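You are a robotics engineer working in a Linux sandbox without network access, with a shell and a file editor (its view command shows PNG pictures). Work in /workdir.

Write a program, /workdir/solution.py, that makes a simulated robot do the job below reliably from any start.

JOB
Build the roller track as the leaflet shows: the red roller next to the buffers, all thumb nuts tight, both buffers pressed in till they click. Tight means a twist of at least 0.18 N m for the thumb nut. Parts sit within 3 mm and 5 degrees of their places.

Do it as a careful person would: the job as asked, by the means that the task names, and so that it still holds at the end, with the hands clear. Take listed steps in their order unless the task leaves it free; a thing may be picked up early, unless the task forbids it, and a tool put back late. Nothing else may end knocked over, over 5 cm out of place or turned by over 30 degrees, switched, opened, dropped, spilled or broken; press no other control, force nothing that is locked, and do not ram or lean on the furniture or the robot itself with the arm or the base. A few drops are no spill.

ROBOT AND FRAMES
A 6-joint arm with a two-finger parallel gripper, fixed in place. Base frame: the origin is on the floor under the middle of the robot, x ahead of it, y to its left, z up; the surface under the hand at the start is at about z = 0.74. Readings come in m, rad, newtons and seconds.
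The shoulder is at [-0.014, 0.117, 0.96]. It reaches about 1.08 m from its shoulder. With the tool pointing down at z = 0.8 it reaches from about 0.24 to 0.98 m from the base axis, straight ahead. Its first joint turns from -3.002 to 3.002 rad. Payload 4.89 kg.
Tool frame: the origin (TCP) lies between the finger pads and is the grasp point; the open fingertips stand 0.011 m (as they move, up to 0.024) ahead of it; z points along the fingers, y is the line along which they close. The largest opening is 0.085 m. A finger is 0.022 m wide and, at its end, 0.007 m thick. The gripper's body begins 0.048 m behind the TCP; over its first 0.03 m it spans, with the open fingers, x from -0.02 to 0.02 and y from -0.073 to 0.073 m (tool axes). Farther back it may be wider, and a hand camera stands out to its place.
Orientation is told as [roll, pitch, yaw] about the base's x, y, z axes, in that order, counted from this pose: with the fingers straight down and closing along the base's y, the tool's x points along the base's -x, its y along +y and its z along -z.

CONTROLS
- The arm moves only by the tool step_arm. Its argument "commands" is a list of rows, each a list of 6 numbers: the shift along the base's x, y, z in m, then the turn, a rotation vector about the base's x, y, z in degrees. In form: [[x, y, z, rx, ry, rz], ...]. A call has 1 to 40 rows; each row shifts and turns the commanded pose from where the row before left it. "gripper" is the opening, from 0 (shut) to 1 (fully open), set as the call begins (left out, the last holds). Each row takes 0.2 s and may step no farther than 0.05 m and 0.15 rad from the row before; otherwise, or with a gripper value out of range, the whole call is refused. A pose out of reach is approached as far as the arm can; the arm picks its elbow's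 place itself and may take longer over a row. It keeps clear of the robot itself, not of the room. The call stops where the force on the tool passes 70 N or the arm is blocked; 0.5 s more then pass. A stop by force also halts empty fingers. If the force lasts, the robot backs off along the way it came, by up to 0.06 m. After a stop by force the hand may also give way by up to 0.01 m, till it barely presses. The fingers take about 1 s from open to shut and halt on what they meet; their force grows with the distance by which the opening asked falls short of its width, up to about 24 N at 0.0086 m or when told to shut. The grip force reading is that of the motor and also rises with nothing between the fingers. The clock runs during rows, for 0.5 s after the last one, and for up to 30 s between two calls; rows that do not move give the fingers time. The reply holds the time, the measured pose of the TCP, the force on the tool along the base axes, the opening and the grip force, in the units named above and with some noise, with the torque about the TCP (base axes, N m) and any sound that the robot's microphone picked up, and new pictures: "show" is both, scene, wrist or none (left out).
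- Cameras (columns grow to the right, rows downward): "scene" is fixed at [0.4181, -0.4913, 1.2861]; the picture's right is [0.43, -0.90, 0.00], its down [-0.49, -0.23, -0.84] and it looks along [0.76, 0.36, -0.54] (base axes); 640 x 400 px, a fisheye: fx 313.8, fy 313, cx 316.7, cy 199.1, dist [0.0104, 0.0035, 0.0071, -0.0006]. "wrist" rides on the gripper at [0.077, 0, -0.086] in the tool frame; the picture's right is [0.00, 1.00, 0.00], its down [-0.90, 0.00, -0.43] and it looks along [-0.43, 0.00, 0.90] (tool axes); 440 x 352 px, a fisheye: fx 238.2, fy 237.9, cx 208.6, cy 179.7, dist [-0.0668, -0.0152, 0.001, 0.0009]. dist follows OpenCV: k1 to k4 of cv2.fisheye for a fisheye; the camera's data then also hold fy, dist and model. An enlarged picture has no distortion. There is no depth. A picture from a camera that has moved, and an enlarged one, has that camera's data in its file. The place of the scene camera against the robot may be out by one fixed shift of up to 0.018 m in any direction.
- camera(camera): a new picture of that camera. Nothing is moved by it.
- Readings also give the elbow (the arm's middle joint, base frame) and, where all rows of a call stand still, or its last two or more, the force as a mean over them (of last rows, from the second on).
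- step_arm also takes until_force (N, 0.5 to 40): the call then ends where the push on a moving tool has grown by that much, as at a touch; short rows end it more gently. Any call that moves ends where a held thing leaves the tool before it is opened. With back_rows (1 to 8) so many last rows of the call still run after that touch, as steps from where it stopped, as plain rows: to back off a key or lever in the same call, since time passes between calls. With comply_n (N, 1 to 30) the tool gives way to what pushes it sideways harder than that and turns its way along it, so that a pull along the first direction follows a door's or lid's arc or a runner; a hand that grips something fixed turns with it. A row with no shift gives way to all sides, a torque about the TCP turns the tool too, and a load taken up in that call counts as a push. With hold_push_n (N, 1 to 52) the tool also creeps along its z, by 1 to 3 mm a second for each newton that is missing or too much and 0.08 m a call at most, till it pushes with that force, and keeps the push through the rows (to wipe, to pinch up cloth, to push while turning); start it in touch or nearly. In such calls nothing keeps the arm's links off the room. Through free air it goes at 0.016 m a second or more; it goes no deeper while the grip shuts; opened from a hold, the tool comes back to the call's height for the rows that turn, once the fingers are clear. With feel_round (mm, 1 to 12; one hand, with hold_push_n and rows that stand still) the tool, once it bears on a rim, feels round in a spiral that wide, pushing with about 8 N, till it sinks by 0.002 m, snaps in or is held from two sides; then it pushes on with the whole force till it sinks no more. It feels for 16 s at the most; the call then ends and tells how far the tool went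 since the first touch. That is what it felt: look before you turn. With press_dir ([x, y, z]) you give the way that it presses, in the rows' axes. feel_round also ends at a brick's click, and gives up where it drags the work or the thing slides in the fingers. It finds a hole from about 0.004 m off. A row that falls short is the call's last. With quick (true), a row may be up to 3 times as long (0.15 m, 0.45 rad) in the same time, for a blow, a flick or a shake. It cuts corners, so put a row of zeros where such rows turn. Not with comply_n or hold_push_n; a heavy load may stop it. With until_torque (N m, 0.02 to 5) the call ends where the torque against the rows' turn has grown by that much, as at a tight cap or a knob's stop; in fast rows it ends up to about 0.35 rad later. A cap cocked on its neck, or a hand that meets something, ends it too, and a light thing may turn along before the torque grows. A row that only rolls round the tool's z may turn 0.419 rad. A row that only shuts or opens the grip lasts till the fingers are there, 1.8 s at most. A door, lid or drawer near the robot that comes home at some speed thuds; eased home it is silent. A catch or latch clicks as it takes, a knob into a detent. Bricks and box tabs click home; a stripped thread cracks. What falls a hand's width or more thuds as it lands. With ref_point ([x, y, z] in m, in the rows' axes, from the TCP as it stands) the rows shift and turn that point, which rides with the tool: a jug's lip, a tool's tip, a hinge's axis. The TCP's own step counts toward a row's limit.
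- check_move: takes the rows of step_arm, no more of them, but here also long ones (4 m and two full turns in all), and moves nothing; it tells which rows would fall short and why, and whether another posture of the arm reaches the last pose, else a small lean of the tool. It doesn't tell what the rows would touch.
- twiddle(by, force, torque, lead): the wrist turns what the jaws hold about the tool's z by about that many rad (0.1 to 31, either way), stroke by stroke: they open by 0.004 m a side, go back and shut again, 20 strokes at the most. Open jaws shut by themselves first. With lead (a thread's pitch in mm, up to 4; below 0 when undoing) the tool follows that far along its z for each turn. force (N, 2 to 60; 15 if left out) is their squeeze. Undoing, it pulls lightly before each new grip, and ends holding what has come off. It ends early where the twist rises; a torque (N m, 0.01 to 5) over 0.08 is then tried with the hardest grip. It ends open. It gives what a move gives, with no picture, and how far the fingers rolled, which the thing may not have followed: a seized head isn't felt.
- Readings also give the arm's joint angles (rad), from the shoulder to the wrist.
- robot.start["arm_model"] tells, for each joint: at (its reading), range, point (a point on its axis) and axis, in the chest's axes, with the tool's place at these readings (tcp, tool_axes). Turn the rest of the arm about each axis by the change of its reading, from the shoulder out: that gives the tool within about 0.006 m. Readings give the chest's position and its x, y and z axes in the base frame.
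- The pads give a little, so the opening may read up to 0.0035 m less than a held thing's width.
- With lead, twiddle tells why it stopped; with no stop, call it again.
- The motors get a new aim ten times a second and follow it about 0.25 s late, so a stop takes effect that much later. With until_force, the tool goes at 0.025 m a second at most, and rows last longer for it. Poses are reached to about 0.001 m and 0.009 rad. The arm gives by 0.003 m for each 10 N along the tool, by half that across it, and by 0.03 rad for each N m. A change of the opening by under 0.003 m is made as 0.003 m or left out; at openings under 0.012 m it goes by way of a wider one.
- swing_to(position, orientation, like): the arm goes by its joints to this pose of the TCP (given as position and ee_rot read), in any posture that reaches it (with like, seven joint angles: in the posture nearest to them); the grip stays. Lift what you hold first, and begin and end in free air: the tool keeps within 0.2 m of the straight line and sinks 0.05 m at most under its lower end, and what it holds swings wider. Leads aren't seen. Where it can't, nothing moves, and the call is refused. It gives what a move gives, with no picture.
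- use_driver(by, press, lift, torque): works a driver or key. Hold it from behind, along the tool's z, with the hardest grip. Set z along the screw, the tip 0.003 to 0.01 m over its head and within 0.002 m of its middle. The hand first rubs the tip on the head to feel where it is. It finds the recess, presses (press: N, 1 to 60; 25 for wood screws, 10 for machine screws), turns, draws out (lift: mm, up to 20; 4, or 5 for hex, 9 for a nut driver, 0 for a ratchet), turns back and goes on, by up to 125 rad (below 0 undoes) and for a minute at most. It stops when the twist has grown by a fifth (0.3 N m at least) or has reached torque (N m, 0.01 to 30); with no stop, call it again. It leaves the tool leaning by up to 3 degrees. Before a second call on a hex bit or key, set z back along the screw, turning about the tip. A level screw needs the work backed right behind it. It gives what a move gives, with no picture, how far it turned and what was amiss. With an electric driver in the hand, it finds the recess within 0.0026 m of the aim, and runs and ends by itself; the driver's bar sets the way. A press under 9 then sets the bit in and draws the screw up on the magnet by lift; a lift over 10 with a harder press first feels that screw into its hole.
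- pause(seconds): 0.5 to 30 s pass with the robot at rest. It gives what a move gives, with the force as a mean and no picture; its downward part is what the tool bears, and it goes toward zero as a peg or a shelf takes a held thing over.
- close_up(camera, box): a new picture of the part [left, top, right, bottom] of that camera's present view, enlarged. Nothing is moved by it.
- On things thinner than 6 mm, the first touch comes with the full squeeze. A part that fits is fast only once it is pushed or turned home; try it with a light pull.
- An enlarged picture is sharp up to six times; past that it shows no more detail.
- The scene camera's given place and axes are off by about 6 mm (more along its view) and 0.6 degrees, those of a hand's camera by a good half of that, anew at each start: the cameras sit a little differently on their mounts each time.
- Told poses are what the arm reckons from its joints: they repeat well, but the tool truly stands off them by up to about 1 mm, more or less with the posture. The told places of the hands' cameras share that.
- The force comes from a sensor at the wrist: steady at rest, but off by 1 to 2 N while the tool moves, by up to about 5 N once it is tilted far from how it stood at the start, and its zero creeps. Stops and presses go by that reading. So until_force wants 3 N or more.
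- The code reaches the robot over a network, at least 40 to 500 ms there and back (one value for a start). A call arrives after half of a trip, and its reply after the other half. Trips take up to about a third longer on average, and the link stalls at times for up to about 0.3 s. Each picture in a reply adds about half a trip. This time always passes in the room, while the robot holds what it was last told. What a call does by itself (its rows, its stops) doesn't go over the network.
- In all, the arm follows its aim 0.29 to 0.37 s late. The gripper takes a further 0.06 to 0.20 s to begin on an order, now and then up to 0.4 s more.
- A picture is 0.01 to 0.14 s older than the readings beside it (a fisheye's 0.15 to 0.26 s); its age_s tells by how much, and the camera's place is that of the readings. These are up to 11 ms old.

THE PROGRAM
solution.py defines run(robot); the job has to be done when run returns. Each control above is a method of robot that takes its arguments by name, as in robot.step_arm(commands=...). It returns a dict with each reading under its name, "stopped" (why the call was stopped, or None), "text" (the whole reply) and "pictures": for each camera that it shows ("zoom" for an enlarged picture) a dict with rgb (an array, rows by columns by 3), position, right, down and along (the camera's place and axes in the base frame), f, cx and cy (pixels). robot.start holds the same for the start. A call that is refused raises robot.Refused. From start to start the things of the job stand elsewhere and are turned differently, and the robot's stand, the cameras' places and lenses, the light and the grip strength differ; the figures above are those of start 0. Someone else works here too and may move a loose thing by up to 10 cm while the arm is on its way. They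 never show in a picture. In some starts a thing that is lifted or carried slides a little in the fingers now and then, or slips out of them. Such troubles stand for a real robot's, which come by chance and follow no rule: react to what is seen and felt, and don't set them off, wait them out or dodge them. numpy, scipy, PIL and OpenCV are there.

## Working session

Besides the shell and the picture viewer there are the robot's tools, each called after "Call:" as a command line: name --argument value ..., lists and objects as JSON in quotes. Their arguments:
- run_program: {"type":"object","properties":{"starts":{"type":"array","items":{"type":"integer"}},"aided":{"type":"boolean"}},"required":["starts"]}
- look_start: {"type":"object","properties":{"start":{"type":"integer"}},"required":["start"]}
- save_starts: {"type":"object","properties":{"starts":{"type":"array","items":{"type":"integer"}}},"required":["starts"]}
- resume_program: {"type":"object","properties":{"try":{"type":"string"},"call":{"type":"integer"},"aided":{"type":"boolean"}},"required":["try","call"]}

Start 0 reads:
clock: 0.0
position: [0.4814, 0.4235, 1.0704]
ee_rot: [0.0, 0.0, 0.0]
contact_force: [0.0, 0.0, 0.0]
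torque: [0.0, 0.0, 0.0]
grip_width: 0.0851
gripper_force: 0.0
joint angles: [0.562, 0.227, 0.0, 1.503, 1.728, 1.571, 0.562]
elbow: [0.137, 0.0571, 1.374]
chest position: [0.0, -0.0, 0.96]
chest axes: [[1.0, 0.0, 0.0], [0.0, 1.0, 0.0], [0.0, 0.0, 1.0]]
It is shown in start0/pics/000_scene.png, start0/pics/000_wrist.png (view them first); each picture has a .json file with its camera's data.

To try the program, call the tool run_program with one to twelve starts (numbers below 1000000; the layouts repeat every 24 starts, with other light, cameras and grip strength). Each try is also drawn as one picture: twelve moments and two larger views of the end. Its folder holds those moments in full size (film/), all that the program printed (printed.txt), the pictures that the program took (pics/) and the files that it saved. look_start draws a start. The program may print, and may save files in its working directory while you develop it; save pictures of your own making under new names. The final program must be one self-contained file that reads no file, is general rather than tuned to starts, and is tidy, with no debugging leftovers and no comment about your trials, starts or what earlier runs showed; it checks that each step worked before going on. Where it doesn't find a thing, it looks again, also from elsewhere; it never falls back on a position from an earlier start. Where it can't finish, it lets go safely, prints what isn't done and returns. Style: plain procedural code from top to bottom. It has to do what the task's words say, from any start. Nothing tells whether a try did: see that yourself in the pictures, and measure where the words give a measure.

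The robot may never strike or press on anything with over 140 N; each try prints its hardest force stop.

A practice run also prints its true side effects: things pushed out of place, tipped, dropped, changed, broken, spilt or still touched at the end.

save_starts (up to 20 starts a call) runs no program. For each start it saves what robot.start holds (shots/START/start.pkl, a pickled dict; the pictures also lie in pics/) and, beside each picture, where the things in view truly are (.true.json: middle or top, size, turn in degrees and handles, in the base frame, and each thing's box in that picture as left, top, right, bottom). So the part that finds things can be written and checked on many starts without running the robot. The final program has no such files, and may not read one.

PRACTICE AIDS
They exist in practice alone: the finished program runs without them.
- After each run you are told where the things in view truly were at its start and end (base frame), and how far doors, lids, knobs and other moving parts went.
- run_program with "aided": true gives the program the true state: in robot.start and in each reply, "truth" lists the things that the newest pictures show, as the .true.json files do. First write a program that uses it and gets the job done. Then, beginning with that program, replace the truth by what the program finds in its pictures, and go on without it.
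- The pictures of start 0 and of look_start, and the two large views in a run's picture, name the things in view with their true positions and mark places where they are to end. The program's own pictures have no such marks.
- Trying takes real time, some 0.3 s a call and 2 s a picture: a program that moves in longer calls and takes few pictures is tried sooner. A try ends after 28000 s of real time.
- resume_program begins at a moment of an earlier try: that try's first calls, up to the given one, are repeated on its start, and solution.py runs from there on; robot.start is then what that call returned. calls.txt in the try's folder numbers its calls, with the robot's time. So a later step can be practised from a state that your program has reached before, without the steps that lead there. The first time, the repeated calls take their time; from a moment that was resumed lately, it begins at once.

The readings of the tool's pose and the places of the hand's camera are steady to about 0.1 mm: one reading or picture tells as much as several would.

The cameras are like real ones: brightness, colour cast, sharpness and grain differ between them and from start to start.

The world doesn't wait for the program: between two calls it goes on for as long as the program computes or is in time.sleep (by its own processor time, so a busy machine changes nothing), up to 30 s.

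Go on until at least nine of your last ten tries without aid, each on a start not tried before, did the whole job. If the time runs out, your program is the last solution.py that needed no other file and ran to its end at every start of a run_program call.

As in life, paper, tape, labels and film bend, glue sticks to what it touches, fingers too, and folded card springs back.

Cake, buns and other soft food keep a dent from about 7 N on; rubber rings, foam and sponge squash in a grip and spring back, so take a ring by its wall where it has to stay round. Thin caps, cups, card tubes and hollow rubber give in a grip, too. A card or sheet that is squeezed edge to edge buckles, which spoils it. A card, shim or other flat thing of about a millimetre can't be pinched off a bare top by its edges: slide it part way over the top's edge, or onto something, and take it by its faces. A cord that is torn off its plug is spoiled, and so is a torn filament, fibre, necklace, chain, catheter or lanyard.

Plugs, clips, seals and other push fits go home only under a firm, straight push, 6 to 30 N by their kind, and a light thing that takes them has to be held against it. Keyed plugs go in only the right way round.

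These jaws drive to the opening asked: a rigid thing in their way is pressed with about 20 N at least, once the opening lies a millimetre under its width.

```bash
cd /workdir; ls -laR . | head -50; cat start0/pics/*.json
```

```text
.:
total 16
drwxr-xr-x  4 agent agent 4096 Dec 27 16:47 .
drwxr-xr-x 22 root  root  4096 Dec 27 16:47 ..
drwxr-xr-x  2 agent agent 4096 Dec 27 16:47 pics
drwxr-xr-x  3 agent agent 4096 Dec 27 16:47 start0

./pics:
total 8
drwxr-xr-x 2 agent agent 4096 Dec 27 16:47 .
drwxr-xr-x 4 agent agent 4096 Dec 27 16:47 ..

./start0:
total 12
drwxr-xr-x 3 agent agent 4096 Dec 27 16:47 .
drwxr-xr-x 4 agent agent 4096 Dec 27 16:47 ..
drwxr-xr-x 2 agent agent 4096 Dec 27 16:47 pics

./start0/pics:
total 568
drwxr-xr-x 2 agent agent   4096 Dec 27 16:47 .
drwxr-xr-x 3 agent agent   4096 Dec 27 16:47 ..
-rw-r--r-- 1 agent agent    273 Jan  1  1970 000_scene.json
-rw-r--r-- 1 agent agent 340740 Jan  1  1970 000_scene.png
-rw-r--r-- 1 agent agent    271 Jan  1  1970 000_wrist.json
-rw-r--r-- 1 agent agent 219299 Jan  1  1970 000_wrist.png
{"position": [0.4181, -0.4913, 1.2861], "right": [0.432, -0.9019, 0.0], "down": [-0.4875, -0.2336, -0.8413], "along": [0.7587, 0.3635, -0.5406], "f": 313.8, "cx": 316.7, "cy": 199.1, "fy": 313.0, "dist": [0.0104, 0.0035, 0.0071, -0.0006], "model": "fisheye", "age_s": 0.19}{"position": [0.4053, 0.4237, 1.1566], "right": [-0.0026, 1.0, 0.0006], "down": [0.9027, 0.0021, 0.4301], "along": [0.4301, 0.0016, -0.9027], "f": 238.2, "cx": 208.6, "cy": 179.7, "fy": 237.9, "dist": [-0.0668, -0.0152, 0.001, 0.0009], "model": "fisheye", "age_s": 0.165}
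```

View /workdir/start0/pics/000_scene.png

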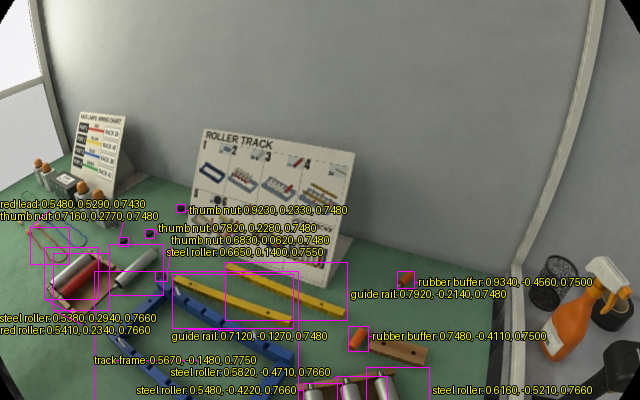

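View /workdir/start0/pics/000_wrist.png

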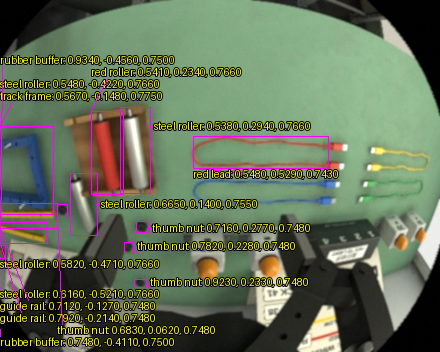

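Call:
save_starts --starts '[0,1,2,3,4,5,6,7,8,9,10,11,12,13,14,15,16,17,18,19]'

```text
shots/0: start.pkl, pics/000_scene.true.json, pics/000_wrist.true.json
shots/1: start.pkl, pics/000_scene.true.json, pics/000_wrist.true.json
shots/2: start.pkl, pics/000_scene.true.json, pics/000_wrist.true.json
shots/3: start.pkl, pics/000_scene.true.json, pics/000_wrist.true.json
shots/4: start.pkl, pics/000_scene.true.json, pics/000_wrist.true.json
shots/5: start.pkl, pics/000_scene.true.json, pics/000_wrist.true.json
shots/6: start.pkl, pics/000_scene.true.json, pics/000_wrist.true.json
shots/7: start.pkl, pics/000_scene.true.json, pics/000_wrist.true.json
shots/8: start.pkl, pics/000_scene.true.json, pics/000_wrist.true.json
shots/9: start.pkl, pics/000_scene.true.json, pics/000_wrist.true.json
shots/10: start.pkl, pics/000_scene.true.json, pics/000_wrist.true.json
shots/11: start.pkl, pics/000_scene.true.json, pics/000_wrist.true.json
shots/12: start.pkl, pics/000_scene.true.json, pics/000_wrist.true.json
shots/13: start.pkl, pics/000_scene.true.json, pics/000_wrist.true.json
shots/14: start.pkl, pics/000_scene.true.json, pics/000_wrist.true.json
shots/15: start.pkl, pics/000_scene.true.json, pics/000_wrist.true.json
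shots/16: start.pkl, pics/000_scene.true.json, pics/000_wrist.true.json
shots/17: start.pkl, pics/000_scene.true.json, pics/000_wrist.true.json
shots/18: start.pkl, pics/000_scene.true.json, pics/000_wrist.true.json
shots/19: start.pkl, pics/000_scene.true.json, pics/000_wrist.true.json
```

Call:
look_start --start 1

```text
clock: 0.0
position: [0.5703, -0.2172, 1.0728]
ee_rot: [-0.002, 0.0, 0.0]
contact_force: [0.0, 0.0, 0.0]
torque: [0.0, 0.0, 0.0]
grip_width: 0.0852
gripper_force: 0.0
joint angles: [-0.646, 0.122, 0.0, 1.62, 1.744, 1.571, -0.646]
elbow: [0.1058, -0.0258, 1.382]
chest position: [-0.0, 0.0, 0.9601]
chest axes: [[1.0, 0.0, 0.0], [0.0, 1.0, 0.0], [0.0, 0.0, 1.0]]
pictures: runs/002_start1/pics/000_scene.png, runs/002_start1/pics/000_wrist.png
```

```bash
cd /workdir; ls shots/0 shots/0/pics; cat shots/0/pics/000_scene.true.json; echo; python3 -c "
import pickle
d=pickle.load(open('shots/0/start.pkl','rb'))
for k,v in d.items():
    if k!='pictures': print(k,v)
for k,v in d['pictures'].items():
    print(k,{a:(b if a!='rgb' else b.shape) for a,b in v.items()})
"; nproc; free -g; python3 -V; pip list 2>/dev/null
```

```text
shots/0:
pics
start.pkl

shots/0/pics:
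000_scene.json
000_scene.png
000_scene.true.json
000_wrist.json
000_wrist.png
000_wrist.true.json
{"time_s": 0.0, "things": [{"name": "track frame", "centre": [0.567, -0.148, 0.775], "size": [0.35, 0.18, 0.07], "yaw": 88.0, "tilt": 0, "foot_top_z": [0.74, 0.81], "box": [94, 271, 298, 447]}, {"name": "steel roller", "centre": [0.538, 0.294, 0.766], "size": [0.03, 0.166, 0.03], "yaw": -87.0, "tilt": 0, "foot_top_z": [0.751, 0.781], "box": [44, 247, 98, 299]}, {"name": "steel roller", "centre": [0.665, 0.14, 0.755], "size": [0.03, 0.166, 0.03], "yaw": -88.0, "tilt": 108, "foot_top_z": [0.736, 0.774], "box": [109, 244, 163, 295]}, {"name": "steel roller", "centre": [0.548, -0.422, 0.766], "size": [0.03, 0.166, 0.03], "yaw": -55.0, "tilt": 0, "foot_top_z": [0.751, 0.781], "box": [303, 383, 342, 481]}, {"name": "steel roller", "centre": [0.582, -0.471, 0.766], "size": [0.03, 0.166, 0.03], "yaw": -55.0, "tilt": 0, "foot_top_z": [0.751, 0.781], "box": [337, 376, 387, 474]}, {"name": "steel roller", "centre": [0.616, -0.521, 0.766], "size": [0.03, 0.166, 0.03], "yaw": -55.0, "tilt": 0, "foot_top_z": [0.751, 0.781], "box": [366, 367, 429, 466]}, {"name": "red roller", "centre": [0.541, 0.234, 0.766], "size": [0.03, 0.166, 0.03], "yaw": -87.0, "tilt": 0, "foot_top_z": [0.751, 0.781], "box": [53, 253, 109, 310]}, {"name": "guide rail", "centre": [0.712, -0.127, 0.748], "size": [0.3, 0.018, 0.016], "yaw": -84.0, "tilt": 0, "foot_top_z": [0.74, 0.756], "box": [172, 274, 293, 328]}, {"name": "guide rail", "centre": [0.792, -0.214, 0.748], "size": [0.3, 0.018, 0.016], "yaw": -91.0, "tilt": 0, "foot_top_z": [0.74, 0.756], "box": [225, 262, 347, 320]}, {"name": "thumb nut", "centre": [0.683, 0.062, 0.748], "size": [0.026, 0.026, 0.016], "yaw": -62.0, "tilt": 0, "foot_top_z": [0.74, 0.756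], "box": [155, 271, 167, 281]}, {"name": "thumb nut", "centre": [0.923, 0.233, 0.748], "size": [0.026, 0.026, 0.016], "yaw": -17.0, "tilt": 0, "foot_top_z": [0.74, 0.756], "box": [176, 204, 185, 212]}, {"name": "thumb nut", "centre": [0.782, 0.228, 0.748], "size": [0.026, 0.026, 0.016], "yaw": 23.0, "tilt": 0, "foot_top_z": [0.74, 0.756], "box": [145, 229, 154, 238]}, {"name": "thumb nut", "centre": [0.716, 0.277, 0.748], "size": [0.026, 0.026, 0.016], "yaw": 157.0, "tilt": 0, "foot_top_z": [0.74, 0.756], "box": [119, 237, 128, 246]}, {"name": "rubber buffer", "centre": [0.748, -0.411, 0.75], "size": [0.02, 0.02, 0.057], "yaw": 172.0, "tilt": 90, "foot_top_z": [0.74, 0.76], "box": [348, 326, 368, 351]}, {"name": "rubber buffer", "centre": [0.934, -0.456, 0.75], "size": [0.02, 0.02, 0.057], "yaw": -22.0, "tilt": 90, "foot_top_z": [0.74, 0.76], "box": [397, 271, 414, 288]}, {"name": "red lead", "centre": [0.548, 0.529, 0.743], "corners": [[0.569, 0.667, 0.747], [0.527, 0.667, 0.747], [0.535, 0.407, 0.742], [0.569, 0.407, 0.742]], "top_z": 0.747, "box": [30, 227, 69, 264]}]}
stopped None
text clock: 0.0
position: [0.4814, 0.4235, 1.0704]
ee_rot: [0.0, 0.0, 0.0]
contact_force: [0.0, 0.0, 0.0]
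torque: [0.0, 0.0, 0.0]
grip_width: 0.0851
gripper_force: 0.0
joint angles: [0.562, 0.227, 0.0, 1.503, 1.728, 1.571, 0.562]
elbow: [0.137, 0.0571, 1.374]
chest position: [0.0, -0.0, 0.96]
chest axes: [[1.0, 0.0, 0.0], [0.0, 1.0, 0.0], [0.0, 0.0, 1.0]]
clock 0.0
position [0.4814, 0.4235, 1.0704]
ee_rot [0.0, 0.0, 0.0]
contact_force [0.0, 0.0, 0.0]
torque [0.0, 0.0, 0.0]
grip_width 0.0851
gripper_force 0.0
joint angles [0.562, 0.227, 0.0, 1.503, 1.728, 1.571, 0.562]
elbow [0.137, 0.0571, 1.374]
chest position [0.0, -0.0, 0.96]
chest axes [[1.0, 0.0, 0.0], [0.0, 1.0, 0.0], [0.0, 0.0, 1.0]]
arm_model {'at': [0.562, 0.22619, 0.0, 1.50273, 1.72857, 1.5708, 0.56147], 'range': [[-2.96706, 2.96706], [-1.65806, 1.95477], [0.0, 0.0], [0.03491, 2.86234], [-1.15192, 4.76475], [-2.96706, 2.96706], [-3.05433, 3.05433]], 'point': [[0.06, 0.0, 0.0], [-0.0135, 0.1168, 0.0], [-0.0135, 0.1168, 0.0], [0.1369, 0.0567, 0.4142], [0.4645, 0.263, 0.3524], [0.3969, 0.3705, 0.3524], [0.4814, 0.4237, 0.2524]], 'axis': [[0.0, 0.0, 1.0], [-0.5328, 0.8462, 0.0], [0.0, 0.0, 0.0], [-0.5328, 0.8462, 0.0], [0.5328, -0.8462, 0.0], [-0.8462, -0.5328, 0.0004], [-0.0003, -0.0002, -1.0]], 'slides': [False, False, False, False, False, False, False], 'tcp': [0.4814, 0.4237, 0.1103], 'tool_axes': [[-1.0, -0.0004, 0.0003], [-0.0004, 1.0, -0.0002], [-0.0003, -0.0002, -1.0]]}
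scene {'position': array([ 0.4181, -0.4913,  1.2861]), 'right': array([ 0.432 , -0.9019,  0.    ]), 'down': array([-0.4875, -0.2336, -0.8413]), 'along': array([ 0.7587,  0.3635, -0.5406]), 'f': 313.8, 'cx': 316.7, 'cy': 199.1, 'fy': 313.0, 'dist': array([ 0.0104,  0.0035,  0.0071, -0.0006]), 'model': 'fisheye', 'age_s': 0.19, 'rgb': (400, 640, 3)}
wrist {'position': array([0.4053, 0.4237, 1.1566]), 'right': array([-2.6e-03,  1.0e+00,  6.0e-04]), 'down': array([0.9027, 0.0021, 0.4301]), 'along': array([ 0.4301,  0.0016, -0.9027]), 'f': 238.2, 'cx': 208.6, 'cy': 179.7, 'fy': 237.9, 'dist': array([-0.0668, -0.0152,  0.001 ,  0.0009]), 'model': 'fisheye', 'age_s': 0.165, 'rgb': (352, 440, 3)}
2
               total        used        free      shared  buff/cache   available
Mem:               3           0           3           0           0           3
Swap:              0           0           0
Python 3.13.15
```

View /workdir/runs/002_start1/pics/000_scene.png

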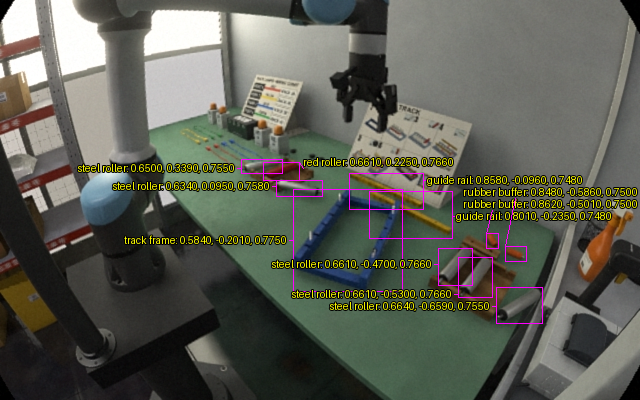

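View /workdir/runs/002_start1/pics/000_wrist.png

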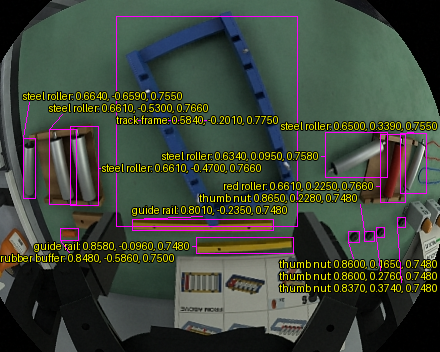

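```bash
cd /workdir; cat > truths.py <<'E'
import json,sys
for s in range(24):
    T={}
    try:
        for c in('scene','wrist'):
            for t in json.load(open(f'shots/{s}/pics/000_{c}.true.json'))['things']:
                T[(t['name'],tuple(t['centre']))]=t
    except Exception as e: continue
    import pickle
    d=pickle.load(open(f'shots/{s}/start.pkl','rb'))
    print('==',s,d['position'],'scene',d['pictures']['scene']['position'],d['pictures']['scene']['along'],d['pictures']['scene']['f'],d['pictures']['wrist']['f'],d['chest position'], d['arm_model']['point'][1])
    for k in sorted(T):
        t=T[k]; print('  ',t['name'],t['centre'],t.get('size'),t.get('yaw'),t.get('tilt'))
E
python3 truths.py | head -330
cat > solution.py <<'E'
import numpy as np
def run(robot):
    robot.close_up(camera='scene',box=[180,115,370,290])
    robot.close_up(camera='scene',box=[195,135,275,215])
    robot.close_up(camera='scene',box=[270,145,360,225])
    robot.close_up(camera='scene',box=[190,185,270,265])
    robot.close_up(camera='scene',box=[255,200,345,290])
    robot.close_up(camera='scene',box=[90,250,310,400])
    robot.close_up(camera='scene',box=[330,260,440,380])
    robot.close_up(camera='scene',box=[30,190,190,320])
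E
```

```text
== 0 [0.4814, 0.4235, 1.0704] scene [ 0.4181 -0.4913  1.2861] [ 0.7587  0.3635 -0.5406] 313.8 238.2 [0.0, -0.0, 0.96] [-0.0135, 0.1168, 0.0]
   guide rail [0.712, -0.127, 0.748] [0.3, 0.018, 0.016] -84.0 0
   guide rail [0.792, -0.214, 0.748] [0.3, 0.018, 0.016] -91.0 0
   red lead [0.548, 0.529, 0.743] None None None
   red roller [0.541, 0.234, 0.766] [0.03, 0.166, 0.03] -87.0 0
   rubber buffer [0.748, -0.411, 0.75] [0.02, 0.02, 0.057] 172.0 90
   rubber buffer [0.934, -0.456, 0.75] [0.02, 0.02, 0.057] -22.0 90
   steel roller [0.538, 0.294, 0.766] [0.03, 0.166, 0.03] -87.0 0
   steel roller [0.548, -0.422, 0.766] [0.03, 0.166, 0.03] -55.0 0
   steel roller [0.582, -0.471, 0.766] [0.03, 0.166, 0.03] -55.0 0
   steel roller [0.616, -0.521, 0.766] [0.03, 0.166, 0.03] -55.0 0
   steel roller [0.665, 0.14, 0.755] [0.03, 0.166, 0.03] -88.0 108
   thumb nut [0.683, 0.062, 0.748] [0.026, 0.026, 0.016] -62.0 0
   thumb nut [0.716, 0.277, 0.748] [0.026, 0.026, 0.016] 157.0 0
   thumb nut [0.782, 0.228, 0.748] [0.026, 0.026, 0.016] 23.0 0
   thumb nut [0.923, 0.233, 0.748] [0.026, 0.026, 0.016] -17.0 0
   track frame [0.567, -0.148, 0.775] [0.35, 0.18, 0.07] 88.0 0
== 1 [0.5703, -0.2172, 1.0728] scene [ 0.0637 -0.6352  1.2862] [ 0.5722  0.6232 -0.5331] 313.8 238.2 [-0.0, 0.0, 0.9601] [0.1431, 0.1102, 0.0]
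   guide rail [0.801, -0.235, 0.748] [0.3, 0.018, 0.016] -90.0 0
   guide rail [0.858, -0.096, 0.748] [0.3, 0.018, 0.016] -88.0 0
   red roller [0.661, 0.225, 0.766] [0.03, 0.166, 0.03] -90.0 0
   rubber buffer [0.848, -0.586, 0.75] [0.02, 0.02, 0.057] 97.0 90
   rubber buffer [0.862, -0.501, 0.75] [0.02, 0.02, 0.057] -137.0 90
   steel roller [0.634, 0.095, 0.758] [0.03, 0.166, 0.03] -161.0 73
   steel roller [0.65, 0.339, 0.755] [0.03, 0.166, 0.03] -105.0 105
   steel roller [0.661, -0.53, 0.766] [0.03, 0.166, 0.03] -90.0 0
   steel roller [0.661, -0.47, 0.766] [0.03, 0.166, 0.03] -90.0 0
   steel roller [0.664, -0.659, 0.755] [0.03, 0.166, 0.03] -112.0 154
   thumb nut [0.837, 0.374, 0.748] [0.026, 0.026, 0.016] -115.0 0
   thumb nut [0.86, 0.165, 0.748] [0.026, 0.026, 0.016] -174.0 0
   thumb nut [0.86, 0.276, 0.748] [0.026, 0.026, 0.016] -179.0 0
   thumb nut [0.865, 0.228, 0.748] [0.026, 0.026, 0.016] 120.0 0
   track frame [0.584, -0.201, 0.775] [0.35, 0.18, 0.07] 23.0 0
== 2 [0.4854, -0.0146, 1.0112] scene [ 0.4128 -0.4921  1.4404] [ 0.5377  0.3298 -0.7759] 313.8 238.2 [-0.0, 0.0001, 0.96] [0.1078, 0.1295, 0.0]
   guide rail [0.773, -0.308, 0.748] [0.3, 0.018, 0.016] -87.0 0
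   guide rail [0.835, -0.266, 0.748] [0.3, 0.018, 0.016] -86.0 0
   red roller [0.679, 0.159, 0.766] [0.03, 0.166, 0.03] -119.0 0
   roller cradle [0.679, 0.159, 0.755] [0.17, 0.17, 0.03] -119.0 0
   rubber buffer [0.928, -0.442, 0.75] [0.02, 0.02, 0.057] 23.0 90
   rubber buffer [0.979, -0.53, 0.75] [0.02, 0.02, 0.057] 158.0 90
   steel roller [0.584, -0.603, 0.766] [0.03, 0.166, 0.03] -120.0 0
   steel roller [0.614, -0.551, 0.766] [0.03, 0.166, 0.03] -120.0 0
   steel roller [0.644, -0.499, 0.766] [0.03, 0.166, 0.03] -120.0 0
   steel roller [0.651, 0.106, 0.766] [0.03, 0.166, 0.03] -119.0 0
   steel roller [0.708, 0.212, 0.766] [0.03, 0.166, 0.03] -119.0 0
   thumb nut [0.824, 0.067, 0.748] [0.026, 0.026, 0.016] -85.0 0
   thumb nut [0.87, 0.121, 0.748] [0.026, 0.026, 0.016] 28.0 0
   thumb nut [0.935, 0.159, 0.748] [0.026, 0.026, 0.016] -102.0 0
   track frame [0.577, -0.199, 0.775] [0.35, 0.18, 0.07] -113.0 0
== 3 [0.5917, 0.1649, 1.0107] scene [0.3971 0.6445 1.4359] [-0.1229 -0.2309 -0.9652] 313.8 238.2 [0.0001, -0.0002, 0.9599] [0.052, 0.1378, 0.0]
   guide rail [0.817, 0.368, 0.748] [0.3, 0.018, 0.016] -47.0 0
   guide rail [0.821, 0.306, 0.748] [0.3, 0.018, 0.016] -45.0 0
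   red roller [0.308, 0.464, 0.766] [0.03, 0.166, 0.03] -48.0 0
   roller cradle [0.85, -0.047, 0.755] [0.17, 0.17, 0.03] -70.0 0
   rubber buffer [0.967, 0.056, 0.772] [0.02, 0.02, 0.057] 27.0 0
   rubber buffer [0.981, 0.252, 0.75] [0.02, 0.02, 0.057] 116.0 90
   steel roller [0.269, 0.509, 0.766] [0.03, 0.166, 0.03] -48.0 0
   steel roller [0.348, 0.419, 0.766] [0.03, 0.166, 0.03] -48.0 0
   steel roller [0.83, 0.01, 0.766] [0.03, 0.166, 0.03] -70.0 0
   steel roller [0.85, -0.047, 0.766] [0.03, 0.166, 0.03] -70.0 0
   steel roller [0.871, -0.103, 0.766] [0.03, 0.166, 0.03] -70.0 0
   thumb nut [0.413, 0.784, 0.748] [0.026, 0.026, 0.016] -71.0 0
   thumb nut [0.425, 0.722, 0.748] [0.026, 0.026, 0.016] -6.0 0
   thumb nut [0.542, 0.559, 0.748] [0.026, 0.026, 0.016] -140.0 0
   thumb nut [0.61, 0.686, 0.748] [0.026, 0.026, 0.016] 149.0 0
   track frame [0.638, 0.238, 0.775] [0.35, 0.18, 0.07] -64.0 0
== 4 [0.6335, 0.1235, 1.0911] scene [ 0.4199 -0.487   1.2969] [ 0.8347  0.5441 -0.0847] 313.8 238.2 [-0.0002, 0.0001, 0.9601] [0.0625, 0.138, 0.0]
   guide rail [0.885, -0.187, 0.748] [0.3, 0.018, 0.016] -86.0 0
   guide rail [0.958, -0.186, 0.748] [0.3, 0.018, 0.016] -87.0 0
   red roller [0.703, 0.282, 0.766] [0.03, 0.166, 0.03] -95.0 0
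   roller cradle [0.703, 0.282, 0.755] [0.17, 0.17, 0.03] -95.0 0
   rubber buffer [0.949, -0.499, 0.75] [0.02, 0.02, 0.057] 89.0 90
   rubber buffer [0.988, -0.382, 0.75] [0.02, 0.02, 0.057] 66.0 90
   steel roller [0.708, 0.342, 0.766] [0.03, 0.166, 0.03] -95.0 0
   steel roller [0.718, 0.119, 0.755] [0.03, 0.166, 0.03] 162.0 94
   steel roller [0.742, -0.424, 0.766] [0.03, 0.166, 0.03] -93.0 0
   steel roller [0.745, -0.364, 0.766] [0.03, 0.166, 0.03] -93.0 0
   steel roller [0.747, -0.304, 0.766] [0.03, 0.166, 0.03] -93.0 0
   thumb nut [0.793, -0.005, 0.748] [0.026, 0.026, 0.016] -155.0 0
   thumb nut [0.881, 0.268, 0.748] [0.026, 0.026, 0.016] -64.0 0
   thumb nut [0.908, 0.199, 0.748] [0.026, 0.026, 0.016] -142.0 0
   thumb nut [1.032, 0.321, 0.748] [0.026, 0.026, 0.016] -12.0 0
   track frame [0.657, -0.162, 0.775] [0.35, 0.18, 0.07] -179.0 0
== 5 [0.4951, 0.3981, 1.0983] scene [ 0.0516 -0.628   1.2898] [ 0.0673  0.9214 -0.3827] 313.8 238.2 [-0.0001, 0.0001, 0.9603] [-0.0076, 0.1203, 0.0]
   blue lead [0.633, 0.529, 0.743] None None None
   guide rail [0.759, -0.214, 0.748] [0.3, 0.018, 0.016] -89.0 0
   guide rail [0.8, -0.239, 0.748] [0.3, 0.018, 0.016] -90.0 0
   red lead [0.548, 0.529, 0.743] None None None
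   red roller [0.622, 0.219, 0.766] [0.03, 0.166, 0.03] -85.0 0
   rubber buffer [0.692, -0.433, 0.75] [0.02, 0.02, 0.057] -83.0 90
   rubber buffer [0.864, -0.377, 0.75] [0.02, 0.02, 0.057] -148.0 90
   steel roller [0.52, -0.453, 0.766] [0.03, 0.166, 0.03] -95.0 0
   steel roller [0.526, -0.393, 0.766] [0.03, 0.166, 0.03] -95.0 0
   steel roller [0.611, 0.117, 0.759] [0.03, 0.166, 0.03] -40.0 9
   steel roller [0.616, 0.278, 0.766] [0.03, 0.166, 0.03] -85.0 0
   steel roller [0.64, -0.606, 0.755] [0.03, 0.166, 0.03] -98.0 163
   thumb nut [0.585, 0.376, 0.748] [0.026, 0.026, 0.016] -151.0 0
   thumb nut [0.755, 0.158, 0.748] [0.026, 0.026, 0.016] 6.0 0
   thumb nut [0.795, 0.282, 0.748] [0.026, 0.026, 0.016] -177.0 0
   track frame [0.525, -0.165, 0.775] [0.35, 0.18, 0.07] 141.0 0
== 6 [0.4662, -0.1767, 1.0422] scene [ 0.4028 -0.6352  1.2804] [ 0.1138  0.6189 -0.7772] 313.8 238.2 [-0.0001, 0.0001, 0.96] [0.1507, 0.104, 0.0]
   guide rail [0.771, -0.284, 0.748] [0.3, 0.018, 0.016] -89.0 0
   guide rail [0.852, -0.233, 0.748] [0.3, 0.018, 0.016] -94.0 0
   red roller [0.549, 0.204, 0.766] [0.03, 0.166, 0.03] -95.0 0
   rubber buffer [0.819, -0.595, 0.75] [0.02, 0.02, 0.057] -86.0 90
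   rubber buffer [0.905, -0.49, 0.75] [0.02, 0.02, 0.057] -16.0 90
   steel roller [0.555, 0.263, 0.766] [0.03, 0.166, 0.03] -95.0 0
   steel roller [0.568, -0.005, 0.755] [0.03, 0.166, 0.03] 115.0 84
   steel roller [0.59, -0.647, 0.766] [0.03, 0.166, 0.03] -109.0 0
   steel roller [0.609, -0.59, 0.766] [0.03, 0.166, 0.03] -109.0 0
   steel roller [0.628, -0.533, 0.766] [0.03, 0.166, 0.03] -109.0 0
   thumb nut [0.697, 0.104, 0.748] [0.026, 0.026, 0.016] 102.0 0
   thumb nut [0.762, 0.174, 0.748] [0.026, 0.026, 0.016] -127.0 0
   thumb nut [0.833, 0.033, 0.748] [0.026, 0.026, 0.016] -33.0 0
   track frame [0.573, -0.259, 0.775] [0.35, 0.18, 0.07] 63.0 0
== 7 [0.5466, 0.3178, 1.0947] scene [ 0.0644 -0.4819  1.2927] [ 0.604   0.7602 -0.2391] 313.8 238.2 [0.0001, 0.0002, 0.9599] [0.0132, 0.1298, 0.0]
   guide rail [0.798, -0.307, 0.748] [0.3, 0.018, 0.016] -87.0 0
   guide rail [0.859, -0.199, 0.748] [0.3, 0.018, 0.016] -84.0 0
   red lead [0.598, 0.479, 0.743] None None None
   red roller [0.655, 0.167, 0.766] [0.03, 0.166, 0.03] -96.0 0
   rubber buffer [0.912, -0.55, 0.75] [0.02, 0.02, 0.057] -120.0 90
   rubber buffer [0.92, -0.472, 0.75] [0.02, 0.02, 0.057] -15.0 90
   steel roller [0.607, -0.598, 0.766] [0.03, 0.166, 0.03] -91.0 0
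   steel roller [0.608, -0.538, 0.766] [0.03, 0.166, 0.03] -91.0 0
   steel roller [0.649, 0.108, 0.766] [0.03, 0.166, 0.03] -96.0 0
   steel roller [0.662, 0.227, 0.766] [0.03, 0.166, 0.03] -96.0 0
   steel roller [0.676, -0.703, 0.755] [0.03, 0.166, 0.03] 84.0 26
   thumb nut [0.669, 0.298, 0.748] [0.026, 0.026, 0.016] 162.0 0
   thumb nut [0.809, 0.013, 0.748] [0.026, 0.026, 0.016] 7.0 0
   thumb nut [0.826, 0.137, 0.748] [0.026, 0.026, 0.016] 129.0 0
   thumb nut [0.832, 0.268, 0.748] [0.026, 0.026, 0.016] -13.0 0
   track frame [0.594, -0.246, 0.775] [0.35, 0.18, 0.07] -58.0 0
== 8 [0.3498, -0.4442, 1.0303] scene [ 0.4146 -0.4848  1.2877] [ 0.6092  0.6394 -0.469 ] 313.8 238.2 [0.0001, -0.0, 0.9601] [0.1909, 0.0438, 0.0]
   guide rail [0.788, -0.208, 0.748] [0.3, 0.018, 0.016] -64.0 0
   guide rail [0.9, -0.289, 0.748] [0.3, 0.018, 0.016] -90.0 0
   red roller [0.711, 0.175, 0.766] [0.03, 0.166, 0.03] -90.0 0
   rubber buffer [0.943, -0.534, 0.75] [0.02, 0.02, 0.057] 43.0 90
   rubber buffer [0.98, -0.452, 0.75] [0.02, 0.02, 0.057] -97.0 90
   steel roller [0.666, -0.039, 0.755] [0.03, 0.166, 0.03] -83.0 24
   steel roller [0.698, -0.518, 0.766] [0.03, 0.166, 0.03] -90.0 0
   steel roller [0.699, -0.638, 0.766] [0.03, 0.166, 0.03] -90.0 0
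   steel roller [0.699, -0.578, 0.766] [0.03, 0.166, 0.03] -90.0 0
   steel roller [0.711, 0.235, 0.766] [0.03, 0.166, 0.03] -90.0 0
   thumb nut [0.63, 0.316, 0.748] [0.026, 0.026, 0.016] 167.0 0
   thumb nut [0.835, 0.088, 0.748] [0.026, 0.026, 0.016] -170.0 0
   thumb nut [0.871, -0.021, 0.748] [0.026, 0.026, 0.016] -90.0 0
   track frame [0.549, -0.292, 0.775] [0.35, 0.18, 0.07] -85.0 0
== 9 [0.5055, 0.2937, 1.1006] scene [ 0.2173 -0.6344  1.2811] [-0.1139  0.654  -0.7479] 313.8 238.2 [-0.0002, 0.0, 0.9601] [0.0154, 0.1306, 0.0]
   guide rail [0.811, -0.249, 0.748] [0.3, 0.018, 0.016] -91.0 0
   guide rail [0.85, -0.239, 0.748] [0.3, 0.018, 0.016] -90.0 0
   red roller [0.59, 0.228, 0.766] [0.03, 0.166, 0.03] -109.0 0
   roller cradle [0.59, 0.228, 0.755] [0.17, 0.17, 0.03] -109.0 0
   rubber buffer [0.855, -0.508, 0.75] [0.02, 0.02, 0.057] 94.0 90
   rubber buffer [0.909, -0.458, 0.75] [0.02, 0.02, 0.057] 124.0 90
   steel roller [0.548, -0.602, 0.766] [0.03, 0.166, 0.03] -93.0 0
   steel roller [0.551, -0.542, 0.766] [0.03, 0.166, 0.03] -93.0 0
   steel roller [0.555, -0.482, 0.766] [0.03, 0.166, 0.03] -93.0 0
   steel roller [0.59, 0.076, 0.755] [0.03, 0.166, 0.03] 21.0 24
   steel roller [0.609, 0.285, 0.766] [0.03, 0.166, 0.03] -109.0 0
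   thumb nut [0.732, 0.052, 0.748] [0.026, 0.026, 0.016] 128.0 0
   thumb nut [0.782, 0.236, 0.748] [0.026, 0.026, 0.016] -9.0 0
   thumb nut [0.845, 0.296, 0.748] [0.026, 0.026, 0.016] 81.0 0
   thumb nut [0.925, 0.207, 0.748] [0.026, 0.026, 0.016] -69.0 0
   track frame [0.571, -0.243, 0.775] [0.35, 0.18, 0.07] -43.0 0
== 10 [0.5111, -0.3447, 1.0304] scene [0.4201 0.6444 1.2879] [ 0.8428 -0.2333 -0.4851] 313.8 238.2 [-0.0, 0.0002, 0.9597] [0.1673, 0.0867, 0.0]
   guide rail [0.856, -0.197, 0.748] [0.3, 0.018, 0.016] -86.0 0
   guide rail [0.918, -0.158, 0.748] [0.3, 0.018, 0.016] -90.0 0
   red roller [0.693, 0.318, 0.766] [0.03, 0.166, 0.03] -109.0 0
   roller cradle [0.558, -0.484, 0.755] [0.17, 0.17, 0.03] -114.0 0
   rubber buffer [0.733, -0.381, 0.75] [0.02, 0.02, 0.057] -161.0 90
   rubber buffer [0.964, -0.36, 0.75] [0.02, 0.02, 0.057] 24.0 90
   steel roller [0.533, -0.538, 0.766] [0.03, 0.166, 0.03] -114.0 0
   steel roller [0.558, -0.484, 0.766] [0.03, 0.166, 0.03] -114.0 0
   steel roller [0.59, -0.358, 0.758] [0.03, 0.166, 0.03] 171.0 4
   steel roller [0.674, 0.261, 0.766] [0.03, 0.166, 0.03] -109.0 0
   steel roller [0.712, 0.375, 0.766] [0.03, 0.166, 0.03] -109.0 0
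   thumb nut [0.832, 0.368, 0.748] [0.026, 0.026, 0.016] 110.0 0
   thumb nut [0.873, 0.06, 0.748] [0.026, 0.026, 0.016] -54.0 0
   thumb nut [0.877, 0.158, 0.748] [0.026, 0.026, 0.016] -177.0 0
   thumb nut [0.98, 0.242, 0.748] [0.026, 0.026, 0.016] -85.0 0
   track frame [0.671, -0.035, 0.775] [0.35, 0.18, 0.07] 85.0 0
== 11 [0.2781, 0.3509, 1.0791] scene [0.4    0.6443 1.2763] [ 0.0017 -0.2379 -0.9713] 313.8 238.2 [-0.0001, -0.0, 0.9601] [-0.0273, 0.1069, 0.0]
   guide rail [0.773, 0.354, 0.748] [0.3, 0.018, 0.016] -41.0 0
   guide rail [0.796, 0.407, 0.748] [0.3, 0.018, 0.016] -44.0 0
   red roller [0.447, 0.495, 0.766] [0.03, 0.166, 0.03] -35.0 0
   roller cradle [0.447, 0.495, 0.755] [0.17, 0.17, 0.03] -35.0 0
   rubber buffer [0.962, 0.358, 0.75] [0.02, 0.02, 0.057] 60.0 90
   rubber buffer [1.072, 0.308, 0.75] [0.02, 0.02, 0.057] 109.0 90
   steel roller [0.377, 0.583, 0.755] [0.03, 0.166, 0.03] -29.0 12
   steel roller [0.497, 0.461, 0.766] [0.03, 0.166, 0.03] -35.0 0
   steel roller [0.739, 0.027, 0.758] [0.03, 0.166, 0.03] 55.0 49
   steel roller [0.86, -0.012, 0.766] [0.03, 0.166, 0.03] -26.0 0
   steel roller [0.914, -0.039, 0.766] [0.03, 0.166, 0.03] -26.0 0
   thumb nut [0.321, 0.655, 0.748] [0.026, 0.026, 0.016] 37.0 0
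   thumb nut [0.412, 0.77, 0.748] [0.026, 0.026, 0.016] 1.0 0
   thumb nut [0.536, 0.709, 0.748] [0.026, 0.026, 0.016] 112.0 0
   thumb nut [0.583, 0.542, 0.748] [0.026, 0.026, 0.016] -60.0 0
   track frame [0.549, 0.228, 0.775] [0.35, 0.18, 0.07] 37.0 0
== 12 [0.4114, 0.2946, 1.0012] scene [ 0.4186 -0.6365  1.4525] [ 0.778   0.5678 -0.269 ] 313.8 238.2 [0.0, -0.0, 0.9601] [0.0061, 0.127, 0.0]
   guide rail [0.791, -0.186, 0.748] [0.3, 0.018, 0.016] -89.0 0
   guide rail [0.848, -0.253, 0.748] [0.3, 0.018, 0.016] -89.0 0
   red roller [0.552, 0.241, 0.766] [0.03, 0.166, 0.03] -118.0 0
   roller cradle [0.552, 0.241, 0.755] [0.17, 0.17, 0.03] -118.0 0
   rubber buffer [0.784, -0.399, 0.75] [0.02, 0.02, 0.057] 178.0 90
   rubber buffer [0.991, -0.512, 0.75] [0.02, 0.02, 0.057] 107.0 90
   steel roller [0.524, 0.188, 0.766] [0.03, 0.166, 0.03] -118.0 0
   steel roller [0.564, -0.572, 0.766] [0.03, 0.166, 0.03] -112.0 0
   steel roller [0.581, 0.294, 0.766] [0.03, 0.166, 0.03] -118.0 0
   steel roller [0.586, -0.516, 0.766] [0.03, 0.166, 0.03] -112.0 0
   steel roller [0.609, -0.461, 0.766] [0.03, 0.166, 0.03] -112.0 0
   thumb nut [0.753, 0.345, 0.748] [0.026, 0.026, 0.016] 167.0 0
   thumb nut [0.756, 0.149, 0.748] [0.026, 0.026, 0.016] 21.0 0
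   thumb nut [0.772, 0.273, 0.748] [0.026, 0.026, 0.016] 161.0 0
   thumb nut [0.819, 0.031, 0.748] [0.026, 0.026, 0.016] -74.0 0
   track frame [0.577, -0.154, 0.775] [0.35, 0.18, 0.07] 46.0 0
== 13 [0.5637, -0.2453, 1.014] scene [0.234  0.6472 1.4403] [ 0.5865 -0.1173 -0.8014] 313.8 238.2 [-0.0002, -0.0002, 0.9599] [0.1484, 0.106, 0.0]
   guide rail [0.901, -0.213, 0.748] [0.3, 0.018, 0.016] -92.0 0
   guide rail [0.948, -0.205, 0.748] [0.3, 0.018, 0.016] -89.0 0
   red roller [0.666, 0.224, 0.766] [0.03, 0.166, 0.03] -119.0 0
   roller cradle [0.696, -0.477, 0.755] [0.17, 0.17, 0.03] -59.0 0
   rubber buffer [0.851, -0.411, 0.75] [0.02, 0.02, 0.057] 99.0 90
   rubber buffer [0.955, -0.529, 0.772] [0.02, 0.02, 0.057] 13.0 0
   steel roller [0.581, -0.422, 0.759] [0.03, 0.166, 0.03] -96.0 3
   steel roller [0.637, 0.172, 0.766] [0.03, 0.166, 0.03] -119.0 0
   steel roller [0.695, 0.277, 0.766] [0.03, 0.166, 0.03] -119.0 0
   steel roller [0.696, -0.477, 0.766] [0.03, 0.166, 0.03] -59.0 0
   steel roller [0.727, -0.528, 0.766] [0.03, 0.166, 0.03] -59.0 0
   thumb nut [0.897, 0.171, 0.748] [0.026, 0.026, 0.016] 108.0 0
   track frame [0.675, -0.125, 0.775] [0.35, 0.18, 0.07] 126.0 0
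== 14 [0.5402, 0.1494, 1.1013] scene [0.2361 0.4975 1.2814] [ 0.6747 -0.1036 -0.7308] 313.8 238.2 [-0.0001, -0.0001, 0.9601] [0.0556, 0.1379, 0.0]
   guide rail [0.803, -0.214, 0.748] [0.3, 0.018, 0.016] -92.0 0
   guide rail [0.854, -0.23, 0.748] [0.3, 0.018, 0.016] -90.0 0
   red roller [0.608, 0.226, 0.766] [0.03, 0.166, 0.03] -92.0 0
   roller cradle [0.608, 0.226, 0.755] [0.17, 0.17, 0.03] -92.0 0
   rubber buffer [0.764, -0.531, 0.772] [0.02, 0.02, 0.057] 21.0 0
   rubber buffer [0.924, -0.411, 0.75] [0.02, 0.02, 0.057] -122.0 90
   steel roller [0.604, -0.604, 0.766] [0.03, 0.166, 0.03] -93.0 0
   steel roller [0.607, -0.544, 0.766] [0.03, 0.166, 0.03] -93.0 0
   steel roller [0.61, -0.484, 0.766] [0.03, 0.166, 0.03] -93.0 0
   steel roller [0.61, 0.286, 0.766] [0.03, 0.166, 0.03] -92.0 0
   steel roller [0.634, 0.102, 0.758] [0.03, 0.166, 0.03] 12.0 26
   thumb nut [0.641, 0.363, 0.748] [0.026, 0.026, 0.016] 94.0 0
   thumb nut [0.765, 0.244, 0.748] [0.026, 0.026, 0.016] -71.0 0
   thumb nut [0.841, 0.147, 0.748] [0.026, 0.026, 0.016] 75.0 0
   thumb nut [0.89, 0.234, 0.748] [0.026, 0.026, 0.016] -30.0 0
   track frame [0.612, -0.205, 0.775] [0.35, 0.18, 0.07] -67.0 0
== 15 [0.3852, -0.4308, 1.0733] scene [ 0.4114 -0.6325  1.2875] [ 0.4775  0.7353 -0.4809] 313.8 238.2 [-0.0, 0.0001, 0.9601] [0.1873, 0.0532, 0.0]
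   guide rail [0.762, -0.301, 0.748] [0.3, 0.018, 0.016] -91.0 0
   guide rail [0.8, -0.339, 0.748] [0.3, 0.018, 0.016] -90.0 0
   red roller [0.533, 0.147, 0.766] [0.03, 0.166, 0.03] -70.0 0
   roller cradle [0.604, -0.567, 0.755] [0.17, 0.17, 0.03] -102.0 0
   rubber buffer [0.811, -0.694, 0.75] [0.02, 0.02, 0.057] 31.0 90
   rubber buffer [0.876, -0.489, 0.75] [0.02, 0.02, 0.057] -66.0 90
   steel roller [0.513, 0.203, 0.766] [0.03, 0.166, 0.03] -70.0 0
   steel roller [0.578, 0.044, 0.759] [0.03, 0.166, 0.03] 177.0 4
   steel roller [0.591, -0.626, 0.766] [0.03, 0.166, 0.03] -102.0 0
   steel roller [0.604, -0.567, 0.766] [0.03, 0.166, 0.03] -102.0 0
   steel roller [0.616, -0.509, 0.766] [0.03, 0.166, 0.03] -102.0 0
   thumb nut [0.792, -0.043, 0.748] [0.026, 0.026, 0.016] -174.0 0
   thumb nut [0.794, 0.14, 0.748] [0.026, 0.026, 0.016] -1.0 0
   thumb nut [0.89, 0.251, 0.748] [0.026, 0.026, 0.016] -144.0 0
   track frame [0.529, -0.276, 0.775] [0.35, 0.18, 0.07] 33.0 0
== 16 [0.5047, 0.4009, 1.0056] scene [ 0.4146 -0.6482  1.4406] [ 0.613   0.0738 -0.7867] 313.8 238.2 [-0.0, 0.0001, 0.9598] [-0.0071, 0.1206, 0.0]
   guide rail [0.775, -0.144, 0.748] [0.3, 0.018, 0.016] -87.0 0
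   guide rail [0.849, -0.253, 0.748] [0.3, 0.018, 0.016] -88.0 0
   red lead [0.598, 0.529, 0.743] None None None
   red roller [0.548, 0.236, 0.766] [0.03, 0.166, 0.03] -101.0 0
   rubber buffer [0.948, -0.537, 0.75] [0.02, 0.02, 0.057] 143.0 90
   rubber buffer [0.97, -0.407, 0.75] [0.02, 0.02, 0.057] -53.0 90
   steel roller [0.537, 0.177, 0.766] [0.03, 0.166, 0.03] -101.0 0
   steel roller [0.559, 0.295, 0.766] [0.03, 0.166, 0.03] -101.0 0
   steel roller [0.638, -0.64, 0.761] [0.03, 0.166, 0.03] 128.0 4
   steel roller [0.64, -0.555, 0.766] [0.03, 0.166, 0.03] -83.0 0
   steel roller [0.668, -0.425, 0.758] [0.03, 0.166, 0.03] 176.0 27
   thumb nut [0.681, 0.326, 0.748] [0.026, 0.026, 0.016] -178.0 0
   thumb nut [0.72, 0.155, 0.748] [0.026, 0.026, 0.016] -166.0 0
   thumb nut [0.734, 0.274, 0.748] [0.026, 0.026, 0.016] -160.0 0
   thumb nut [0.792, 0.17, 0.748] [0.026, 0.026, 0.016] -40.0 0
   track frame [0.558, -0.089, 0.775] [0.35, 0.18, 0.07] 131.0 0
== 17 [0.559, 0.0426, 0.9959] scene [ 0.0675 -0.4846  1.2941] [ 0.7371  0.6456 -0.1997] 313.8 238.2 [0.0001, 0.0001, 0.96] [0.0855, 0.1356, 0.0]
   guide rail [0.585, -0.374, 0.748] [0.3, 0.018, 0.016] 179.0 0
   guide rail [0.831, -0.246, 0.748] [0.3, 0.018, 0.016] -93.0 0
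   red roller [0.657, 0.2, 0.766] [0.03, 0.166, 0.03] -95.0 0
   roller cradle [0.657, 0.2, 0.755] [0.17, 0.17, 0.03] -95.0 0
   rubber buffer [0.745, -0.619, 0.772] [0.02, 0.02, 0.057] -27.0 0
   rubber buffer [0.807, -0.442, 0.75] [0.02, 0.02, 0.057] 84.0 90
   steel roller [0.575, -0.659, 0.766] [0.03, 0.166, 0.03] -97.0 0
   steel roller [0.583, -0.599, 0.766] [0.03, 0.166, 0.03] -97.0 0
   steel roller [0.59, -0.54, 0.766] [0.03, 0.166, 0.03] -97.0 0
   steel roller [0.652, 0.14, 0.766] [0.03, 0.166, 0.03] -95.0 0
   steel roller [0.662, 0.26, 0.766] [0.03, 0.166, 0.03] -95.0 0
   thumb nut [0.84, 0.136, 0.748] [0.026, 0.026, 0.016] -109.0 0
   thumb nut [0.889, 0.2, 0.748] [0.026, 0.026, 0.016] 84.0 0
   thumb nut [0.909, 0.15, 0.748] [0.026, 0.026, 0.016] -100.0 0
   thumb nut [0.959, 0.219, 0.748] [0.026, 0.026, 0.016] -105.0 0
   track frame [0.545, -0.12, 0.775] [0.35, 0.18, 0.07] 54.0 0
== 18 [0.3873, -0.1963, 1.0902] scene [ 0.4121 -0.5021  1.4389] [ 0.5044 -0.0868 -0.8591] 313.8 238.2 [0.0001, 0.0001, 0.9601] [0.1677, 0.0862, 0.0]
   guide rail [0.748, -0.237, 0.748] [0.3, 0.018, 0.016] -86.0 0
   guide rail [0.804, -0.324, 0.748] [0.3, 0.018, 0.016] -91.0 0
   red roller [0.538, 0.104, 0.766] [0.03, 0.166, 0.03] -105.0 0
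   rubber buffer [0.736, -0.715, 0.75] [0.02, 0.02, 0.057] 173.0 90
   rubber buffer [0.832, -0.539, 0.75] [0.02, 0.02, 0.057] 53.0 90
   steel roller [0.517, -0.688, 0.766] [0.03, 0.166, 0.03] -90.0 0
   steel roller [0.517, -0.628, 0.766] [0.03, 0.166, 0.03] -90.0 0
   steel roller [0.523, 0.046, 0.766] [0.03, 0.166, 0.03] -105.0 0
   steel roller [0.554, 0.162, 0.766] [0.03, 0.166, 0.03] -105.0 0
   steel roller [0.628, -0.373, 0.755] [0.03, 0.166, 0.03] 100.0 23
   thumb nut [0.734, 0.056, 0.748] [0.026, 0.026, 0.016] 126.0 0
   thumb nut [0.755, -0.04, 0.748] [0.026, 0.026, 0.016] 75.0 0
   thumb nut [0.785, 0.188, 0.748] [0.026, 0.026, 0.016] 140.0 0
   thumb nut [0.876, 0.209, 0.748] [0.026, 0.026, 0.016] -43.0 0
   track frame [0.499, -0.229, 0.775] [0.35, 0.18, 0.07] 29.0 0
== 19 [0.3852, 0.2666, 1.0347] scene [ 0.2394 -0.5018  1.2846] [ 0.8135 -0.0769 -0.5765] 313.8 238.2 [0.0001, -0.0001, 0.96] [0.0111, 0.1291, 0.0]
   guide rail [0.726, -0.319, 0.748] [0.3, 0.018, 0.016] 98.0 0
   guide rail [0.789, -0.281, 0.748] [0.3, 0.018, 0.016] -89.0 0
   red roller [0.602, 0.198, 0.766] [0.03, 0.166, 0.03] -73.0 0
   roller cradle [0.602, 0.198, 0.755] [0.17, 0.17, 0.03] -73.0 0
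   rubber buffer [0.86, -0.379, 0.75] [0.02, 0.02, 0.057] -70.0 90
   rubber buffer [0.892, -0.487, 0.75] [0.02, 0.02, 0.057] 172.0 90
   steel roller [0.547, -0.656, 0.766] [0.03, 0.166, 0.03] -97.0 0
   steel roller [0.555, -0.597, 0.766] [0.03, 0.166, 0.03] -97.0 0
   steel roller [0.563, -0.537, 0.766] [0.03, 0.166, 0.03] -97.0 0
   steel roller [0.584, 0.255, 0.766] [0.03, 0.166, 0.03] -73.0 0
   steel roller [0.607, 0.037, 0.755] [0.03, 0.166, 0.03] 16.0 94
   thumb nut [0.706, 0.336, 0.748] [0.026, 0.026, 0.016] -13.0 0
   thumb nut [0.76, 0.17, 0.748] [0.026, 0.026, 0.016] 32.0 0
   thumb nut [0.782, -0.037, 0.748] [0.026, 0.026, 0.016] -174.0 0
   thumb nut [0.835, 0.204, 0.748] [0.026, 0.026, 0.016] -16.0 0
   track frame [0.566, -0.268, 0.775] [0.35, 0.18, 0.07] -96.0 0
```

Call:
save_starts --starts '[20,21,22,23]'

```text
shots/20: start.pkl, pics/000_scene.true.json, pics/000_wrist.true.json
shots/21: start.pkl, pics/000_scene.true.json, pics/000_wrist.true.json
shots/22: start.pkl, pics/000_scene.true.json, pics/000_wrist.true.json
shots/23: start.pkl, pics/000_scene.true.json, pics/000_wrist.true.json
```

Call:
run_program --starts '[0]' --aided true

```text
start 0: the program ran to its end; ended at 6 s after 8 calls; force stops 0; side effects: none; picture: runs/004_start0/film.png
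truly, at the start (base frame, m): track frame middle [0.567, -0.148, 0.775], turned 88.0 degrees; steel roller middle [0.538, 0.294, 0.766], turned -87.0 degrees; steel roller middle [0.665, 0.14, 0.755], turned -88.0 degrees; steel roller middle [0.548, -0.422, 0.766], turned -55.0 degrees; steel roller middle [0.582, -0.471, 0.766], turned -55.0 degrees; steel roller middle [0.616, -0.521, 0.766], turned -55.0 degrees; red roller middle [0.541, 0.234, 0.766], turned -87.0 degrees; guide rail middle [0.712, -0.127, 0.748], turned -84.0 degrees; guide rail middle [0.792, -0.214, 0.748], turned -91.0 degrees; thumb nut middle [0.683, 0.062, 0.748], turned -62.0 degrees; thumb nut middle [0.923, 0.233, 0.748], turned -17.0 degrees; thumb nut middle [0.782, 0.228, 0.748], turned 23.0 degrees; thumb nut middle [0.716, 0.277, 0.748], turned 157.0 degrees; rubber buffer middle [0.748, -0.411, 0.75], turned 172.0 degrees; rubber buffer middle [0.934, -0.456, 0.75], turned -22.0 degrees; red lead middle [0.548, 0.529, 0.743]
truly, at the end (base frame, m): track frame middle [0.567, -0.148, 0.775], turned 88.0 degrees; steel roller middle [0.538, 0.294, 0.766], turned -87.0 degrees; steel roller middle [0.665, 0.14, 0.755], turned -88.0 degrees; steel roller middle [0.548, -0.422, 0.766], turned -55.0 degrees; steel roller middle [0.582, -0.471, 0.766], turned -55.0 degrees; steel roller middle [0.616, -0.521, 0.766], turned -55.0 degrees; red roller middle [0.541, 0.234, 0.766], turned -87.0 degrees; guide rail middle [0.712, -0.127, 0.748], turned -84.0 degrees; guide rail middle [0.792, -0.214, 0.748], turned -91.0 degrees; thumb nut middle [0.683, 0.062, 0.748], turned -62.0 degrees; thumb nut middle [0.923, 0.233, 0.748], turned -17.0 degrees; thumb nut middle [0.782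, 0.228, 0.748], turned 23.0 degrees; thumb nut middle [0.716, 0.277, 0.748], turned 157.0 degrees; rubber buffer middle [0.748, -0.411, 0.75], turned 172.0 degrees; rubber buffer middle [0.934, -0.456, 0.75], turned -22.0 degrees; red lead middle [0.548, 0.529, 0.743]
```

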